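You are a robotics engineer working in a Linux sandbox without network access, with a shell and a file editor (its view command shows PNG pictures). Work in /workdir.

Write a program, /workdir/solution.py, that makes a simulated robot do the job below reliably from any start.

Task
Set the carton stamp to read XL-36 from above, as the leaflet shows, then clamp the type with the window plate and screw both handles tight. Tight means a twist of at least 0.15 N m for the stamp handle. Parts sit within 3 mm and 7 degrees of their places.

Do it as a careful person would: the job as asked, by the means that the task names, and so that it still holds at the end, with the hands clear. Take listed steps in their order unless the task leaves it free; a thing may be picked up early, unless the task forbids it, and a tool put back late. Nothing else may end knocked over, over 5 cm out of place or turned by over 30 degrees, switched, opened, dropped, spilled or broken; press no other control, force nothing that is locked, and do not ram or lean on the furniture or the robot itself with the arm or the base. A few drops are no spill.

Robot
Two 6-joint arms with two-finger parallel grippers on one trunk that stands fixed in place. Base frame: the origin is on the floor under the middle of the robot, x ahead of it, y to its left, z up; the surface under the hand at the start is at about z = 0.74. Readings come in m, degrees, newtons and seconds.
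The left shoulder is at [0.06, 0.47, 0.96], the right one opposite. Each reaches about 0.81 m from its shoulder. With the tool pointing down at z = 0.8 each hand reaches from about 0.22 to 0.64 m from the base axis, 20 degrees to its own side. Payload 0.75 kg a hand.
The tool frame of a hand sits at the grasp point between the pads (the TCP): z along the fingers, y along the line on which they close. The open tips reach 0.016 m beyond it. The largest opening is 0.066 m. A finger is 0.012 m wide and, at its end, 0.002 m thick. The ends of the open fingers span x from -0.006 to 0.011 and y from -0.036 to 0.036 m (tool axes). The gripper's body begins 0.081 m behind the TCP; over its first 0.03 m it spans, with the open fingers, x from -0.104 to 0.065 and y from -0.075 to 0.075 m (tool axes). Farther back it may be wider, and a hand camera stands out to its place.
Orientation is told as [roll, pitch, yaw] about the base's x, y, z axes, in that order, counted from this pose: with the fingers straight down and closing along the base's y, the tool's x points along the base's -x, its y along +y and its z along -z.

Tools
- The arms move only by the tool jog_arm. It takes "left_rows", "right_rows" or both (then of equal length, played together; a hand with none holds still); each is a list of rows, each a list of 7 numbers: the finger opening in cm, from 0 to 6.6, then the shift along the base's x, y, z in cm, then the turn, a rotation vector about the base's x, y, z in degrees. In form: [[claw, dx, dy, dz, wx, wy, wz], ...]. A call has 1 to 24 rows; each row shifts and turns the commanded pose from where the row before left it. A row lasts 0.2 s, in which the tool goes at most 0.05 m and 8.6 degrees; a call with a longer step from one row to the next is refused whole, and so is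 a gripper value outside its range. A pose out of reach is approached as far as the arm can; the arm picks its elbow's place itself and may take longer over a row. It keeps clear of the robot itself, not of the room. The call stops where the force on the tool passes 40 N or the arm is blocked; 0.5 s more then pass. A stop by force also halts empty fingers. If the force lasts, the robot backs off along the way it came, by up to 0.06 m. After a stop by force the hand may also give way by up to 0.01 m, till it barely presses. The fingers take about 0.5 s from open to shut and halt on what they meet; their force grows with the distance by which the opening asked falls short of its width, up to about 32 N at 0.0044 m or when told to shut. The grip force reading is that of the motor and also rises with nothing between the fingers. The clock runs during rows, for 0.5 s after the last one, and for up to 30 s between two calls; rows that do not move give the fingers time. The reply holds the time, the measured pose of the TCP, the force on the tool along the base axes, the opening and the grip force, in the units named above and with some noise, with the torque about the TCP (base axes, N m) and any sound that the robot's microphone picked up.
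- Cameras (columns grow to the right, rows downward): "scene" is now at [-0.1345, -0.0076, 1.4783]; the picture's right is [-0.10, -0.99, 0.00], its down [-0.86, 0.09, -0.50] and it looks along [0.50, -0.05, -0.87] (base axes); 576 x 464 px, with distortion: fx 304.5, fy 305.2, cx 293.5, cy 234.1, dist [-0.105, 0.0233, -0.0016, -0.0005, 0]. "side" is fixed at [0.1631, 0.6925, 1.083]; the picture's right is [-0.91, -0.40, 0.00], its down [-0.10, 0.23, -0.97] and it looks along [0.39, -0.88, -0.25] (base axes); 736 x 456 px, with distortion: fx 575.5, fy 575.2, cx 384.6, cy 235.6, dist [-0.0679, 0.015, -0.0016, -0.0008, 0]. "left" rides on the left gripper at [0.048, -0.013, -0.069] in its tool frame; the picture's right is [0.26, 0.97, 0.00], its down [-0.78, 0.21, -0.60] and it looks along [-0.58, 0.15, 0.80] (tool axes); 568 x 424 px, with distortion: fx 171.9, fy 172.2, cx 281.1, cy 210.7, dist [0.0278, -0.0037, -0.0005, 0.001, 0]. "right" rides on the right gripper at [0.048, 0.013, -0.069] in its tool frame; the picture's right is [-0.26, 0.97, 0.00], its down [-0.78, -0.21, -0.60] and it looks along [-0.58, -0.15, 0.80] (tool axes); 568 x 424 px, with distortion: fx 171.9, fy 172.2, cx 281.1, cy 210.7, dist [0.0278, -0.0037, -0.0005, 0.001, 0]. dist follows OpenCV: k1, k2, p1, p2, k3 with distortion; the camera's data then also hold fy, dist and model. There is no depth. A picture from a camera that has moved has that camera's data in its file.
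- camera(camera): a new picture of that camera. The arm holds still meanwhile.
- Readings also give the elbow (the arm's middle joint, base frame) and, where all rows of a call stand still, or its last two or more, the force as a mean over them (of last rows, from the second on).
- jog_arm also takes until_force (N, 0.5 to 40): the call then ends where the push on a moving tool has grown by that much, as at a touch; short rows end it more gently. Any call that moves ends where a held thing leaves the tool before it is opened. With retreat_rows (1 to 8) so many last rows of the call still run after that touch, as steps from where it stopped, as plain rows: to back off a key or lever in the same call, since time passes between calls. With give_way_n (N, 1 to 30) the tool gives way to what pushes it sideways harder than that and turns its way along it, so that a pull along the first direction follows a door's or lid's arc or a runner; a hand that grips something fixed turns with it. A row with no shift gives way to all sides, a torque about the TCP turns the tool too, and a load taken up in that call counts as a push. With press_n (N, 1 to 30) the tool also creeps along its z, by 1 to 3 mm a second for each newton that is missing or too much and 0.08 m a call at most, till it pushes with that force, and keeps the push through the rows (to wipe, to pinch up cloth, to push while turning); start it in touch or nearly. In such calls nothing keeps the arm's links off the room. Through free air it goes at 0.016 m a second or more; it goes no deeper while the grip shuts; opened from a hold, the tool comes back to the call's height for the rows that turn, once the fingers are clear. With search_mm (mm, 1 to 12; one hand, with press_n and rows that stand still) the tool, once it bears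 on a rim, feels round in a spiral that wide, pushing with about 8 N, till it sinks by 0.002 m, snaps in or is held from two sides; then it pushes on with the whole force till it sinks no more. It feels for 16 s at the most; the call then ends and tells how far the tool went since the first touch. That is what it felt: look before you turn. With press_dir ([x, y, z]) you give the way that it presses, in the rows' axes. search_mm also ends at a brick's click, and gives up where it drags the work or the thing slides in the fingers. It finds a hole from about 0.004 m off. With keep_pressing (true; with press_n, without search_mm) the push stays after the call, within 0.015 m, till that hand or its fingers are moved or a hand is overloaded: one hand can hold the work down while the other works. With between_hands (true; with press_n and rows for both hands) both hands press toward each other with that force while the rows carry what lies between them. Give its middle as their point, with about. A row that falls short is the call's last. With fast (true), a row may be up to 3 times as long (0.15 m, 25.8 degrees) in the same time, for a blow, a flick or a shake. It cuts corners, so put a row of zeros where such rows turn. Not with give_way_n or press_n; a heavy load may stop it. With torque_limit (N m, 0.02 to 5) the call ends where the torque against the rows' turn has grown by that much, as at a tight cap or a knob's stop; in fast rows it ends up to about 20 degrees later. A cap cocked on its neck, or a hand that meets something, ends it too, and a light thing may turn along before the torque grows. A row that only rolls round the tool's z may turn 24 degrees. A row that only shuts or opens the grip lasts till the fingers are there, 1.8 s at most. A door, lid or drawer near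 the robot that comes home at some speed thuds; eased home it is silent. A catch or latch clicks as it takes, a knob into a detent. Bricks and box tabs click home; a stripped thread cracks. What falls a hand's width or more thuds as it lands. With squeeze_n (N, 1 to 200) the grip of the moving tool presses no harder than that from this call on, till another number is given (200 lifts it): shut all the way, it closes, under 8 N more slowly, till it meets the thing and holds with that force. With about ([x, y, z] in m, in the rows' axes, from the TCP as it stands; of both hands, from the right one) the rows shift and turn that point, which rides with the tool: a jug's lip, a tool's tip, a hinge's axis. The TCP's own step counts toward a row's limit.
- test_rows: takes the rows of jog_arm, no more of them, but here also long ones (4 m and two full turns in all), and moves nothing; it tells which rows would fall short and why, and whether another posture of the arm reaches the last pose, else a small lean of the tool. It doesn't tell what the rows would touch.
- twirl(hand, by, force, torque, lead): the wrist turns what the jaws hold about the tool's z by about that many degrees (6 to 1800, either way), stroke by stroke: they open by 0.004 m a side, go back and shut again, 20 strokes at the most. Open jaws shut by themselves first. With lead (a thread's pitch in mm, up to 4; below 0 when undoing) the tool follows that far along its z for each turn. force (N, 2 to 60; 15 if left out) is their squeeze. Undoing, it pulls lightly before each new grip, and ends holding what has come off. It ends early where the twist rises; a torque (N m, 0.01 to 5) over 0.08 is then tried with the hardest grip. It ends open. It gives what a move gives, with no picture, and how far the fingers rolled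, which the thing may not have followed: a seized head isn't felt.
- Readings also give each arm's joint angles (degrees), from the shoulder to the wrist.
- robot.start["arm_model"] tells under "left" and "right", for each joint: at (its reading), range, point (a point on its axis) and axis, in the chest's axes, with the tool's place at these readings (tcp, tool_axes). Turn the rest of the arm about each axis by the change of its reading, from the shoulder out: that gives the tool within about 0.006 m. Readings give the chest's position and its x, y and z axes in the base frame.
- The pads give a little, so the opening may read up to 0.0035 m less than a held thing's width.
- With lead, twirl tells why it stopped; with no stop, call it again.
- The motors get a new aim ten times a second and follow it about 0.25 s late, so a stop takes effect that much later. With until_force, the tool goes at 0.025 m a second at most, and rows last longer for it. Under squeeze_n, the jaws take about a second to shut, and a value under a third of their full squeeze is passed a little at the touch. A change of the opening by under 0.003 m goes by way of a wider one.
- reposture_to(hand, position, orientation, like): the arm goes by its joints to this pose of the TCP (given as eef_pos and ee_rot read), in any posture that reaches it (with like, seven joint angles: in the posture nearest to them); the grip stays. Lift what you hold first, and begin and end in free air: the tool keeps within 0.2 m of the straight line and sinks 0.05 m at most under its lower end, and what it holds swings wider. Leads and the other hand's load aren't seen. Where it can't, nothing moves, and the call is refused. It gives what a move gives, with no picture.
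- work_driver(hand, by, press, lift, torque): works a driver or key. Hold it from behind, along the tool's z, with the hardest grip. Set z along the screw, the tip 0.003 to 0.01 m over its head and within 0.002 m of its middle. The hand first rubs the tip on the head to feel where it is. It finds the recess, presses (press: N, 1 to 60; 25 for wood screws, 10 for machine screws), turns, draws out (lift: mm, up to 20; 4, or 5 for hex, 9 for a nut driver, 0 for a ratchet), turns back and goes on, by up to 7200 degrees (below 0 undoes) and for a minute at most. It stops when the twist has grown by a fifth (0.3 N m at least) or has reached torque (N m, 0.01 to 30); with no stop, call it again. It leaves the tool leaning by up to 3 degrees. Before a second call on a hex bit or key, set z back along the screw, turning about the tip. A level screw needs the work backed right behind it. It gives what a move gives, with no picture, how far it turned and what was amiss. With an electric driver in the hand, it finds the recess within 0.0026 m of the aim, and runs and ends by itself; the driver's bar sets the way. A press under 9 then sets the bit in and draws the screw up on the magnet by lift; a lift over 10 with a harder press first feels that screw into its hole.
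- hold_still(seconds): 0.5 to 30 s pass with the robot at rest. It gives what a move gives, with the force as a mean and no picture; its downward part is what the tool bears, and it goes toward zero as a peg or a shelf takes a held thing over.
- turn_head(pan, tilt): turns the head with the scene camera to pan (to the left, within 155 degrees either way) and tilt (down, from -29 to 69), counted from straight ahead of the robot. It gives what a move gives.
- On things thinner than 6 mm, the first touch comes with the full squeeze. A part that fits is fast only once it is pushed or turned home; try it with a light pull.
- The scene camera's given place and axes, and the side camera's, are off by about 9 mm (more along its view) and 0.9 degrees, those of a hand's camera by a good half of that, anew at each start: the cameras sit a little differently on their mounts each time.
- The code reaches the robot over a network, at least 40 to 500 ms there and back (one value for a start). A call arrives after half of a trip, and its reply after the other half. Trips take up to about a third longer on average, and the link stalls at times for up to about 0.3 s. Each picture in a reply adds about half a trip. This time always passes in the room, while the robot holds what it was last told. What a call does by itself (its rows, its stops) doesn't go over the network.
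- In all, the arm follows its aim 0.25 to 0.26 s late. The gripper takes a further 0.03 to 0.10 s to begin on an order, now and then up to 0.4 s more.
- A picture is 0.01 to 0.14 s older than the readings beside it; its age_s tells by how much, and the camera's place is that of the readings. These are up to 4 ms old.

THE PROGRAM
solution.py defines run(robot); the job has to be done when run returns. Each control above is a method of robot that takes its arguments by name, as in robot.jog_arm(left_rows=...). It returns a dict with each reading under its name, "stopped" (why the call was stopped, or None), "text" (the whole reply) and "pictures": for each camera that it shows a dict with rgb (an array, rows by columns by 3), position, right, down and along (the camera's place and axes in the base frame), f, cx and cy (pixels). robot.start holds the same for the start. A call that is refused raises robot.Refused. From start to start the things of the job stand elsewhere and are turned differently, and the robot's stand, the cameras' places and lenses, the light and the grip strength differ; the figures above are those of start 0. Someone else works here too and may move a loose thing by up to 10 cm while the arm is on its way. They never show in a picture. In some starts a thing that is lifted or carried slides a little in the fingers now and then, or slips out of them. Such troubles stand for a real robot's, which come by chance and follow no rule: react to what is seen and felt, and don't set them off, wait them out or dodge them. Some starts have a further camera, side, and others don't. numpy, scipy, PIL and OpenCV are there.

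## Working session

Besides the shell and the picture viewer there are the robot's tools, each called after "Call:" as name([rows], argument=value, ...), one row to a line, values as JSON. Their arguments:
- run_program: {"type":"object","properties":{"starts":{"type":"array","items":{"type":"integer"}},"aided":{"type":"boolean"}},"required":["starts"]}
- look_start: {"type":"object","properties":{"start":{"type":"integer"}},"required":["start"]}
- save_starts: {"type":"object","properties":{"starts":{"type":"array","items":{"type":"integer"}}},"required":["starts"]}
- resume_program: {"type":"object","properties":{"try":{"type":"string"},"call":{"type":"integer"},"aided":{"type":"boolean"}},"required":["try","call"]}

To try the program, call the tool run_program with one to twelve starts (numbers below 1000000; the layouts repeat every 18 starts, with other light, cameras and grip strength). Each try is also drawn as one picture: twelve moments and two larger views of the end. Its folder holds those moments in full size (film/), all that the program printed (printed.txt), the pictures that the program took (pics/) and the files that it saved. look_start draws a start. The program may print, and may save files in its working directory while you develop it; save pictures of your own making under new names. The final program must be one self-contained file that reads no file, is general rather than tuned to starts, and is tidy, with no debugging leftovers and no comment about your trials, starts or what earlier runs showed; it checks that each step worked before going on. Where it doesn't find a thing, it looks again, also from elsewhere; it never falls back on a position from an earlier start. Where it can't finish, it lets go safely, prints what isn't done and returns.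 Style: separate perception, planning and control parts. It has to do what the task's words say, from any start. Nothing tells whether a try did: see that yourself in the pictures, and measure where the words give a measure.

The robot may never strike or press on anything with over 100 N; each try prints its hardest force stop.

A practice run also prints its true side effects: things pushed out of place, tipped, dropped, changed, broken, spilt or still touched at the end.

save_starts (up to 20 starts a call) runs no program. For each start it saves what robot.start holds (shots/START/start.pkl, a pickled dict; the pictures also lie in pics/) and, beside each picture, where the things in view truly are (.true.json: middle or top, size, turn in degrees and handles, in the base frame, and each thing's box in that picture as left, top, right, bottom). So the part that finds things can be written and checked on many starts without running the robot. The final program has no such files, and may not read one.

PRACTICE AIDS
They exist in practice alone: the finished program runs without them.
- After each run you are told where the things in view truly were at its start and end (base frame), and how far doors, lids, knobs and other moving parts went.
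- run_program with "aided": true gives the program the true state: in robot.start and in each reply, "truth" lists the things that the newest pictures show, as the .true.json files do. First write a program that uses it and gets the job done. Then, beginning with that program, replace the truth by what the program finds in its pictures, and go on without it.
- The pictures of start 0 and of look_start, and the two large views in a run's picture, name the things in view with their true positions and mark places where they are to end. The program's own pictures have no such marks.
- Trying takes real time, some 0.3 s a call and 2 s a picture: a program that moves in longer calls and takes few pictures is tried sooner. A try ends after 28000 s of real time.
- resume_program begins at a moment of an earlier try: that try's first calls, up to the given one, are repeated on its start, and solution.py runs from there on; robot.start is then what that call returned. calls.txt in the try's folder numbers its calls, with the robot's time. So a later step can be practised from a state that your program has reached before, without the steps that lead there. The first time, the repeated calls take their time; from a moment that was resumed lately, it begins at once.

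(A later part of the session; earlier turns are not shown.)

```bash
cd /workdir; ls; ls runs | tail -5; wc -l src/*.py
```

```text
build.py
dev
pics
runs
shots
solution.py
src
start0
tmp
trace.txt
032_start313
032_start314
032_start315
032_start316
032_start317
   163 src/a_base.py
   460 src/b_models.py
   364 src/c_vision.py
   380 src/d_parts.py
   135 src/e_motion.py
   236 src/f_planner.py
   186 src/g_control.py
   337 src/h_workcell.py
   197 src/i_job.py
  2458 total
```

```bash
cd /workdir; cat src/i_job.py
```

```text
# ======================================================================================
# The job
# ======================================================================================

class Job:
    """Sets the types, lays the plate on them and screws the handles down.

    Places are poses in the axes of the stamp frame, so they follow it when it is moved.
    """

    SNUG, TIGHT = 0.1, 0.31
    SEARCH = np.array([(0, 0), (-1, 0), (1, 0), (0, -1), (0, 1), (-2, 0), (2, 0)]) * 1.3 * MM
    MISHAPS_PER_STEP = 8

    def __init__(self, robot):
        self.cell, self.setbacks = Workcell(robot), (Trouble, robot.Refused)
        self.avoided, self.done = [], 0

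    def steps(self):
        """The steps of the job in their order, each with its name."""
        steps = [("finding the stamp", self.cell.get_ready)]
        edge = SLOT_LENGTH / 2
        for shape in TYPES:
            place = shift((edge - shape.width / 2) * Y) @ spin(Z, -np.pi / 2)
            steps.append((f"setting the type {shape.name}", partial(self.install, shape, place, self.set_type)))
            edge -= shape.width + 0.15 * MM
        steps.append(("laying the window plate", partial(self.install, PLATE, shift(TYPE_TOP * Z), self.lay_plate)))
        studs = {"left": STUD_Y, "right": -STUD_Y}
        steps += [(f"fitting the {side} handle", partial(self.fitted_handle, studs[side])) for side in studs]
        for side, grade, twist in (("left", "down", 0), ("right", "down", 0),
                                   ("right", "snug", self.SNUG), ("left", "snug", self.SNUG),
                                   ("left", "tight", self.TIGHT), ("right", "tight", self.TIGHT)):
            steps.append((f"screwing the {side} handle {grade}", partial(self.screw, studs[side], twist)))
        return steps

    def carry_out(self):
        """Takes the steps in their order, and leaves the hands open and clear whatever happens."""
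        steps = self.steps()
        try:
            for name, step in steps[self.done:]:
                trace("step", name)
                self.persist(step)
                self.done, self.avoided, self.cell.site.upsets = self.done + 1, [], 0
        except Exception as trouble:
            trace("error", __import__("traceback").format_exc()[-1500:])
            print(f"Stopped because {trouble}. Not done: {'; '.join(name for name, _ in steps[self.done:])}.")
        try:
            self.persist(self.cell.stand_clear)
        except self.setbacks as trouble:
            print(f"The hands are not clear because {trouble}.")

    def persist(self, step):
        """Takes a step; after a mishap it frees the hand and begins the step again."""
        for mishaps in itertools.count():
            try:
                if mishaps:
                    self.cell.recover()
                return step()
            except self.setbacks as trouble:
                trace("mishap", trouble)
                if mishaps == self.MISHAPS_PER_STEP:
                    raise

    def install(self, shape, place, seat):
        """Brings the part of a shape to its place, by as many regrasps as that needs."""
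        cell = self.cell
        for _ in range(16):
            part = cell.find(shape)
            frame = cell.site.frame
            if shape not in TYPES and part.lies_at(frame @ place, 3 * MM):
                return cell.site.seat(part)
            goal = frame @ shift(3 * MM * Z * (shape is PLATE)) @ place
            part, move = plan_move(cell.arms, cell.site, part, goal, self.avoided)
            trace("move", part.shape.name, move.arm.name, move.final, part.centre / MM, part.stands, move.target[:3, 3] / MM)
            self.avoided.append((move.arm, move.source @ move.grasp))
            if not cell.pick(part, move):
                self.avoided.pop()
            elif move.final:
                return seat(shift(place[:3, 3]) @ turn_of(invert(frame) @ move.target))
            else:
                self.avoided.clear()
                left = cell.set_down(move.target)
                left.inspected = left.visited = part.stands and move.square
        raise Trouble(f"the {shape.name} does not get to its place")

    def enter(self, place, rim, spread, offsets, approach=np.zeros(2)):
        """Brings the foot of the held part just past a rim of this height, trying some offsets from its place."""
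        cell, hold = self.cell, self.cell.hold

        def at(height, offset):
            return cell.site.frame @ shift(np.r_[offset, height - place[2, 3]]) @ place

        def check_hold():
            cell.look(take_stock=False)
            trusted = hold.seen and not (hold.slid and hold.shape is HANDLE)
            if not (trusted and cell.can_place(at(max(place[2, 3], rim - 14 * MM), approach))):
                raise Trouble(f"the {hold.shape.name} sits badly in the fingers")

        cell.go_over(hold.arm, at(place[2, 3], approach) @ hold.grasp)
        check_hold()
        hold.move(at(rim + 5 * MM, approach), 0.05)
        check_hold()
        for offset in offsets:
            hold.settle(at(rim + 3 * MM, offset), spread)
            trace("aligned", gap(hold.part.pose, at(rim + 3 * MM, offset)) / spreads(1, 1))
            hold.move(at(rim - 5.5 * MM, offset), 0.012, free=False)
            trace("lowered", gap(hold.part.pose, at(rim, 0 * offset)) / spreads(1, 1))
            check_hold()
            foot = hold.shape.corners[hold.shape.corners[:, 2] == 0]
            trace("foot", carry(hold.part.pose, foot)[:, 2].max() / MM - rim / MM)
            if carry(hold.part.pose, foot)[:, 2].max() < rim - 2.2 * MM:
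                return
            hold.move(at(rim + 4 * MM, offset), 0.02)
        raise Trouble(f"the {hold.shape.name} does not go in")

    def find_in_place(self, part, slack):
        """Looks for a part of the stamp, twice if need be; gives its fit, or None, and whether it is in place."""
        cell, site, fit = self.cell, self.cell.site, None
        for look in (partial(cell.look, take_stock=False), partial(cell.look_at, part.centre, 0.13)):
            view = look()
            others = [other for other in site.seated if other is not part]
            fit = view and find_seated(part, view, site.screens(others)) or fit
            if fit and (abs(gap(fit.pose, part.pose, part.centre)) < slack).all():
                return fit, True
        return fit, False

    def accept(self, place, slack):
        """Lets go of the held part and checks that it sits in its place."""
        site, part = self.cell.site, self.cell.release()
        part.pose = site.frame @ place
        site.seated.append(part)
        fit, in_place = self.find_in_place(part, slack)
        if fit and not (in_place and part.shape is HANDLE):
            part.pose = fit.pose
        part.inspected = part.visited = True
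        if not in_place:
            site.seated.remove(part)
            site.loose += [part] if fit else []
            raise Trouble(f"the {part.shape.name} is not in its place")

    def set_type(self, place):
        """Lowers the held type into the slot with some room and slides it up to the one before."""
        hold, site = self.cell.hold, self.cell.site
        room = min((place[1, 3] - hold.shape.width / 2 + SLOT_LENGTH / 2) / 2, 4 * MM)
        entry = shift(-room * Y) @ place
        self.enter(entry, FRAME_TOP, spreads((0.5, 0.5 if room < 2 * MM else 1.2, 1.8), 1), self.SEARCH,
                   (0, room - 4 * MM))
        hold.move(site.frame @ shift(0.5 * MM * Z) @ entry, 0.03, free=False)
        hold.move(site.frame @ shift([0, 2 * MM if room > 2 * MM else 0, -MM]) @ place, 0.015, free=False)
        trace("slid", gap(hold.part.pose, site.frame @ place) / spreads(1, 1))
        self.accept(place, spreads((2, 2.5, 2), 5))

    def lay_plate(self, place):
        """Threads the held plate on both studs and lets it down on the types."""
        hold, site = self.cell.hold, self.cell.site
        self.enter(place, STUD_TOP, spreads((0.4, 0.4, 1.8), (0.5, 1, 0.25)), self.SEARCH)
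        hold.move(site.frame @ shift(3 * MM * Z) @ place, 0.02, free=False)
        trace("plate down", gap(hold.part.pose, site.frame @ place) / spreads(1, 1))
        self.accept(place, spreads(2, (1.5, 4, 3)))

    def fit_handle(self, place):
        """Puts the held handle on its stud; it lets go only if the thread is felt to bear it."""
        hold, site = self.cell.hold, self.cell.site
        backward = -unit((place @ hold.grasp)[:2, 2])
        offsets = self.SEARCH @ np.array([backward, backward[::-1] * (-1, 1)])
        self.enter(place, STUD_TOP, spreads((0.4, 0.4, 1.8), (1.2, 1.2, 5)), offsets)
        hold.move(site.frame @ shift(-5 * MM * Z) @ place, 0.012, free=False)
        trace("handle down", gap(hold.part.pose, site.frame @ place) / spreads(1, 1))
        if abs(hold.part.pose[2, 3] - THREAD_START) > 3 * MM:
            raise Trouble("the handle is not on its stud")
        hold.arm.relax()
        self.accept(shift(place[:3, 3]), spreads((2.5, 2.5, 3), (8, 8, 180)))

    def fitted_handle(self, stud):
        """The handle on a stud; one is put there unless a look shows one, which may have fallen on it."""
        site = self.cell.site
        if site.upsets and not site.handle_on(stud):
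            site.seated.append(Part(HANDLE, site.frame @ shift([0, stud, THREAD_START])))
        handle = site.handle_on(stud)
        if handle and not handle.inspected:
            handle.inspected = self.find_in_place(handle, np.inf)[1]
            if not handle.inspected:
                site.seated.remove(handle)
        if not site.handle_on(stud):
            self.install(HANDLE, shift([0, stud, THREAD_START]), self.fit_handle)
        return site.handle_on(stud)

    def screw(self, stud, twist):
        """Spins a handle down until it nearly meets the plate, then turns it on to the twist, if any."""
        screwing = Screwing(self.cell, self.fitted_handle(stud))
        screwing.run_down(PLATE_TOP + 0.3 * MM)
        if twist:
            screwing.tighten(twist)


def run(robot):
    Job(robot).carry_out()
```

```bash
cd /workdir; cat src/h_workcell.py
```

```text
# ======================================================================================
# Control: looking, picking up and setting down
# ======================================================================================

class Workcell:
    """Both arms at the board. One works at a time while the other is parked."""

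    PARKED = np.array([5, -10, 105, 0, 85, 5]) * DEG
    HEAD_POSES = [(0, 50), (0, 58), (-15, 50), (15, 50), (0, 42)]
    FIRST_LOOKS = [(-0.03, 0.08, 0.27), (-0.06, 0.17, 0.2), (0, 0.03, 0.19), (0.02, 0.13, 0.23), (-0.07, 0.05, 0.21)]
    OVERVIEWS = [(-0.12, 0), (0.08, 0), (-0.15, -0.2), (0.08, -0.25), (-0.05, -0.38), (-0.22, -0.35),
                 (-0.15, 0.2), (0.1, 0.25), (-0.03, 0.38), (-0.24, 0)]

    def __init__(self, robot):
        self.robot = robot
        self.arms = [Arm(robot, name) for name in ("left", "right")]
        self.site = self.active = self.hold = None
        self.last_seen = {}

    def get_ready(self):
        """Finds the board, calibrates both arms on it and takes stock of the parts."""
        for arm in self.arms:
            arm.reposture(self.PARKED)
        for pan, tilt in self.HEAD_POSES:
            self.robot.turn_head(pan=pan, tilt=tilt)
            board = find_board(View(self.robot.camera(camera="scene")["pictures"]["scene"]))
            if board is not None:
                break
        else:
            raise Trouble("the stamp is not in sight")
        self.site = Site(board)
        for arm in self.arms:
            arm.calibration = Calibration(arm.chain, invert(board) @ arm.shoulder, arm.mount)
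        for arm in self.arms:
            self._calibrate(arm)

    def _calibrate(self, arm):
        shots, calibration = [], arm.calibration
        for x, y, distance in self.FIRST_LOOKS:
            tool = viewpoint(arm, self.site.solids(), np.array([x, -y * arm.chain.sign, 0]), distance)
            if tool is not None:
                self.go(arm, tool)
                shots.append((arm.picture(), arm.joints))
            if len(shots) < 3 or not calibration.learn_mount([view for view, _ in shots], arm.opening):
                continue
            located = []
            for view, joints in shots * 2:
                self._cover(arm, view)
                calibration.forget(joints)
                located.append(calibration.locate(view, joints, self.site.landmarks, screens_of(self.site.loose)))
            good = [view for (view, _), found in zip(shots, located[len(shots):]) if found]
            if len(good) >= 3:
                for view in good:
                    self.site.update(view)
                trace("calibrated", arm.name, len(shots), calibration.errors[:6] / DEG, calibration.errors[12:15] / MM)
                return
        raise Trouble(f"the {arm.name} hand's camera cannot find the stamp")

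    @staticmethod
    def _cover(arm, view):
        view.cover([carry(invert(arm.calibration.mount), piece) for piece in arm.hand.in_sight(arm.opening)])

    def _load(self):
        return carry(invert(self.hold.grasp), self.hold.shape.skin) if self.hold else NO_POINTS

    def park(self):
        if self.active:
            self.go(self.active, self.active.calibration.tool(self.PARKED))
            self.active = None

    def go(self, arm, tool):
        """Takes a hand over everything to a pose in free air."""
        if self.active is not arm:
            self.park()
        self.active = arm
        arm.travel(route(arm, self.site, tool, self._load()), 0.15 if self.hold else 0.25)

    def go_over(self, arm, tool):
        """Takes a hand to where it can come straight down to a pose."""
        self.go(arm, hovering(arm, self.site, tool, self._load()))

    def rise(self):
        """Lifts the working hand straight up, clear of everything loose."""
        arm = self.active
        arm.go(paced(arm.chain, lifting(arm, hovering(arm, self.site, arm.tool, self._load())), 0.08))

    def look(self, take_stock=True):
        """Takes a picture with the working hand and learns what it can; gives the view."""
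        arm, site = self.active, self.site
        if self.hold and not self.hold.firm:
            raise Trouble(f"the {self.hold.shape.name} slipped out")
        view = arm.picture()
        self._cover(arm, view)
        held = [self.hold.part] if self.hold else []
        screens = screens_of(site.loose + site.seated + held, HALO)
        arm.calibration.glance(view, arm.joints, np.concatenate([screens, placed(FRAME.solids, site.frame)]))
        site.track_frame(view, held)
        before = arm.tool  # dev
        count = len(arm.calibration.sightings)  # dev
        arm.calibration.locate(view, arm.joints, site.landmarks, screens)
        trace("look", view, arm, len(arm.calibration.sightings) > count, gap(view.pose, before @ arm.calibration.mount) / spreads(1, 1))
        if self.hold:
            self.hold.measure(view, site.screens(site.seated))
        if take_stock:
            site.update(view, held)
        return view

    def look_at(self, target, distance, sideways=None):
        """Looks at a point with the handier of the two hands; gives the view or None."""
        def remoteness(arm):
            return np.linalg.norm((arm.calibration.shoulder[:3, 3] - target)[:2]) - 0.1 * (arm is self.active)

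        for arm in sorted(self.arms, key=remoteness):
            tool = viewpoint(arm, self.site.solids(), target, distance, sideways)
            if tool is not None:
                arm.aperture = WIDEST_OPENING
                self.go(arm, tool)
                return self.look()
        return None

    def _inspect(self, part):
        """Recognises a part afresh from close by."""
        part.range, part.visited = np.inf, True
        self.look_at(part.centre, 0.125)
        for other in self.site.loose:
            if other.range < NEAR + 0.02 and np.linalg.norm(other.centre - part.centre) < 0.03:
                other.inspected = other.visited = True

    def _candidate(self, shape):
        """Inspects the known parts that may be of this shape; gives the first that holds good, or None."""
        for _ in range(12):
            alike = [part for part in self.site.loose if part.shape.colour == shape.colour
                     and (part.inspected or not part.visited)
                     and (part.shape is shape or not (part.inspected and part.stands))]
            if not alike:
                break
            part = min(alike, key=lambda part: (not part.stands, part.shape is not shape, not part.inspected))
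            if part.inspected:
                return part
            self._inspect(part)
        return None

    def find(self, shape):
        """The loose part of this shape or, if that may be it, a type that has to be stood up first."""
        targets = [np.array([x, y, 0]) for x, y in self.OVERVIEWS]
        targets = [self.last_seen[shape]] + targets if shape in self.last_seen else targets
        for distance, sideways in ((0.19, None), (0.17, -X), (0.17, Y), (0.17, -Y)):
            for target in targets:
                part = self._candidate(shape)
                if part:
                    return part
                self.look_at(target, distance, sideways)
            for part in self.site.loose:
                part.inspected = part.visited = False
            self.site.upsets += 1
        raise Lost(f"the {shape.name} is not to be found")

    def pick(self, part, move):
        """Picks a part up, unless a last look shows that the move has to be planned anew."""
        arm, planned, tool = move.arm, part.pose, move.source @ move.grasp
        narrowest = (move.width if part.shape is PLATE else span(part, tool)) + FINGER_ROOM
        roomy = crowding(arm, self.site.solids(None if part.shape is PLATE else part), tool, narrowest + 8 * MM) < 1
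        arm.aperture = min(narrowest + 8 * MM * roomy, WIDEST_OPENING)
        self.go_over(arm, tool)
        self.look()
        tool = part.pose @ invert(planned) @ tool
        if (part not in self.site.loose or np.linalg.norm(part.centre - carry(planned, part.shape.centre)) > 6 * MM
                or crowding(arm, self.site.solids(part), tool, narrowest - 2 * MM) == np.inf):
            return False
        upward = unit(Z - tool[2, 1] * tool[:3, 1])
        arm.glide(shift((15 if part.askew else 7) * MM * upward) @ tool, 0.07)
        arm.glide(tool, 0.03)
        arm.settle(tool, Hold.PADS, spreads(1.2, 1.5), 3)
        trace("at grasp", gap(arm.tool, tool) / spreads(1, 1))
        if np.linalg.norm(gap(arm.tool, tool)[:3]) > 4.5 * MM:
            raise Trouble(f"something keeps the fingers from the {part.shape.name}")
        arm.grip(0)
        self.last_seen[part.shape] = part.centre
        hold = Hold(arm, part.shape, move.grasp, move.grasp @ invert(tool) @ arm.tool, move.width)
        trace("gripped", arm.opening / MM, move.width / MM)
        if not (hold.firm and arm.opening < narrowest - 5 * MM):
            part.inspected = part.visited = False
            raise Trouble(f"the fingers missed the {part.shape.name}")
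        self.site.loose.remove(part)
        self.hold = hold
        self.rise()
        return True

    def can_place(self, pose):
        """Whether the hand can bring the part to the pose as it holds it now."""
        arm, grasp, opening = self.hold.arm, self.hold.grasp, self.hold.width + FINGER_ROOM - 2 * MM
        return np.isfinite(reach_costs(arm, pose[None], grasp[None], 20 * DEG)[0, 0]
                           + crowding(arm, self.site.solids(), pose @ grasp, opening))

    def release(self):
        """Opens the fingers and lifts the hand; gives the part that it leaves."""
        hold, part = self.hold, self.hold.part
        self.last_seen[part.shape] = part.centre
        self.hold = None
        hold.arm.grip(min(hold.arm.opening + FINGER_ROOM, WIDEST_OPENING))
        self.rise()
        return part

    def set_down(self, pose=None):
        """Sets the held part down in this pose or, failing that, wherever there is room."""
        hold = self.hold
        for _ in range(4):
            if pose is None:
                pose = plan_put_down(hold.arm, self.site, hold.part, hold.grasp, hold.width)
            if pose is None:
                break
            self.go_over(hold.arm, pose @ hold.grasp)
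            self.look()
            if self.can_place(pose) and clearance(screens_of(self.site.loose), carry(pose, hold.shape.skin)) > 4 * MM:
                hold.move(shift(8 * MM * Z) @ pose, 0.07)
                hold.move(shift(-1.5 * MM * Z) @ pose, 0.02, free=False)
                trace("set down", gap(hold.part.pose, pose) / spreads(1, 1))
                part = self.release()
                part.pose = shift((part.centre - carry(pose, part.shape.centre)) * (1, 1, 0)) @ pose
                self.site.loose.append(part)
                return part
            pose = None
        raise Trouble(f"there is no room to set the {hold.shape.name} down")

    def recover(self):
        """After a mishap: sets down what is still held and lifts the open hand."""
        arm = self.active
        if self.site:
            self.site.upsets += 1
        if self.hold and self.hold.firm:
            self.rise()
            self.set_down()
        elif arm:
            if self.hold:
                self.last_seen[self.hold.shape] = self.hold.part.centre * (1, 1, 0)
                self.hold = None
            arm.grip(min(max(arm.aperture, arm.opening + FINGER_ROOM), WIDEST_OPENING))
            self.rise()

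    def stand_clear(self):
        """Leaves both hands empty and parked."""
        self.recover()
        self.park()


class Screwing:
    """Works on a handle that sits on its stud, stroke by stroke, and keeps count of its height.

    A light squeeze spins the handle but can neither tighten nor loosen it.
    """

    OPEN = 2 * BULB_RADIUS + 18 * MM
    LIGHT_SQUEEZE = 10
    STEP = 7 * DEG
    FIRM_TWISTS = (0.12, 0.22)

    def __init__(self, cell, handle):
        self.cell, self.handle = cell, handle
        self.arm, self.grasp, self.sweep = plan_stroke(cell.arms, cell.site, handle)
        self.angle, cell.site.wanders = None, True

    def _path(self, start, end, press=0.0):
        """Postures between two angles of the stroke that press the handle down by aiming this much lower."""
        angles = np.linspace(start, end, 2 + int(abs(end - start) / (3 * DEG)))
        sinks = np.outer(press * np.minimum(angles / (20 * DEG), 1), -Z)
        tools = shift(sinks) @ self.handle.pose @ spin(Z, -angles) @ self.grasp
        return paced(self.arm.chain, self.arm.calibration.joints(tools), 0.2)

    def _take_hold(self, squeeze):
        """Grips the handle at the start of a stroke, coming from above or from the end of the last one."""
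        cell, arm = self.cell, self.arm
        if self.angle is None:
            arm.aperture = self.OPEN
            cell.go_over(arm, self.handle.pose @ self.grasp)
            cell.look(take_stock=False)
            arm.glide(self.handle.pose @ self.grasp, 0.04)
        else:
            arm.grip(self.OPEN)
            arm.go(self._path(self.angle, 0))
            cell.look(take_stock=False)
        arm.settle(self.handle.pose @ self.grasp, Hold.PADS, spreads((1.2, 1.2, 1.6), 1.5), 5)
        if np.linalg.norm(gap(arm.tool, self.handle.pose @ self.grasp)[:3]) > 4.5 * MM:
            raise Trouble("something keeps the fingers from a handle")
        arm.grip(0, squeeze)
        self.angle = 0

    def _off_axis(self):
        """How far the pads have crept from where they belong on the handle."""
        tool = self.handle.pose @ spin(Z, -self.angle) @ self.grasp
        return np.linalg.norm((carry(tool, Hold.PADS) - carry(self.arm.tool, Hold.PADS))[:2])

    def _check_hold(self):
        if abs(self.arm.opening - 2 * BULB_RADIUS + MM) > 3 * MM:
            self.handle.inspected = False
            raise Trouble("a handle is not between the fingers")

    def _turn(self, by, squeeze, press):
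        """Turns the handle by this angle, or what the stroke has left; gives the twist that it takes."""
        arm = self.arm
        if self.angle is None or self.sweep - self.angle < self.STEP or self._off_axis() > 4 * MM:
            self._take_hold(squeeze)
        self._check_hold()
        by = min(by, self.sweep - self.angle)
        path = self._path(self.angle, self.angle + by, press)
        shortly_before = path[-4] if len(path) > 3 else arm.joints
        arm.go(path, free=False)
        self.angle += by
        sunk = min(by / (2 * np.pi) * THREAD_PITCH, self.handle.pose[2, 3] - PLATE_TOP + THREAD_PITCH / 2)
        self.handle.pose = shift(-sunk * Z) @ self.handle.pose
        trace("turn", by / DEG, "z %.2f twist %.2f" % (self.handle.pose[2, 3] / MM, arm.twist(shortly_before)), arm.opening / MM, gap(arm.tool, self.handle.pose @ spin(Z, -self.angle) @ self.grasp, carry(arm.tool, Hold.PADS)) / spreads(1, 1))
        return arm.twist(shortly_before)

    def _let_go(self):
        if self.angle is not None:
            self.arm.grip(self.OPEN)
            self.arm.adrift, self.angle = True, None
            self.cell.rise()

    def run_down(self, height):
        """Spins the handle down until its foot is at this height."""
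        while self.handle.pose[2, 3] > height + 0.05 * THREAD_PITCH:
            self._turn((self.handle.pose[2, 3] - height) / THREAD_PITCH * 2 * np.pi, self.LIGHT_SQUEEZE, 5 * MM)
        self._let_go()

    def tighten(self, twist):
        """Turns the handle in small steps until it takes this twist, or stays firm while the fingers slip."""
        step = self.STEP * (1 if twist > self.FIRM_TWISTS[0] else 2)
        turn = partial(self._turn, step, Arm.FULL_SQUEEZE, 1.5 * MM)
        last, firm_steps = turn(), 0
        for _ in range(60):
            reading = turn()
            level, last = (last + reading) / 2, reading
            firm_steps += np.interp(reading, self.FIRM_TWISTS, (0, 1))
            if level > twist or reading > twist + 0.12 or firm_steps > 4.5:
                self._let_go()
                return
        raise Trouble("a handle does not come tight")
```

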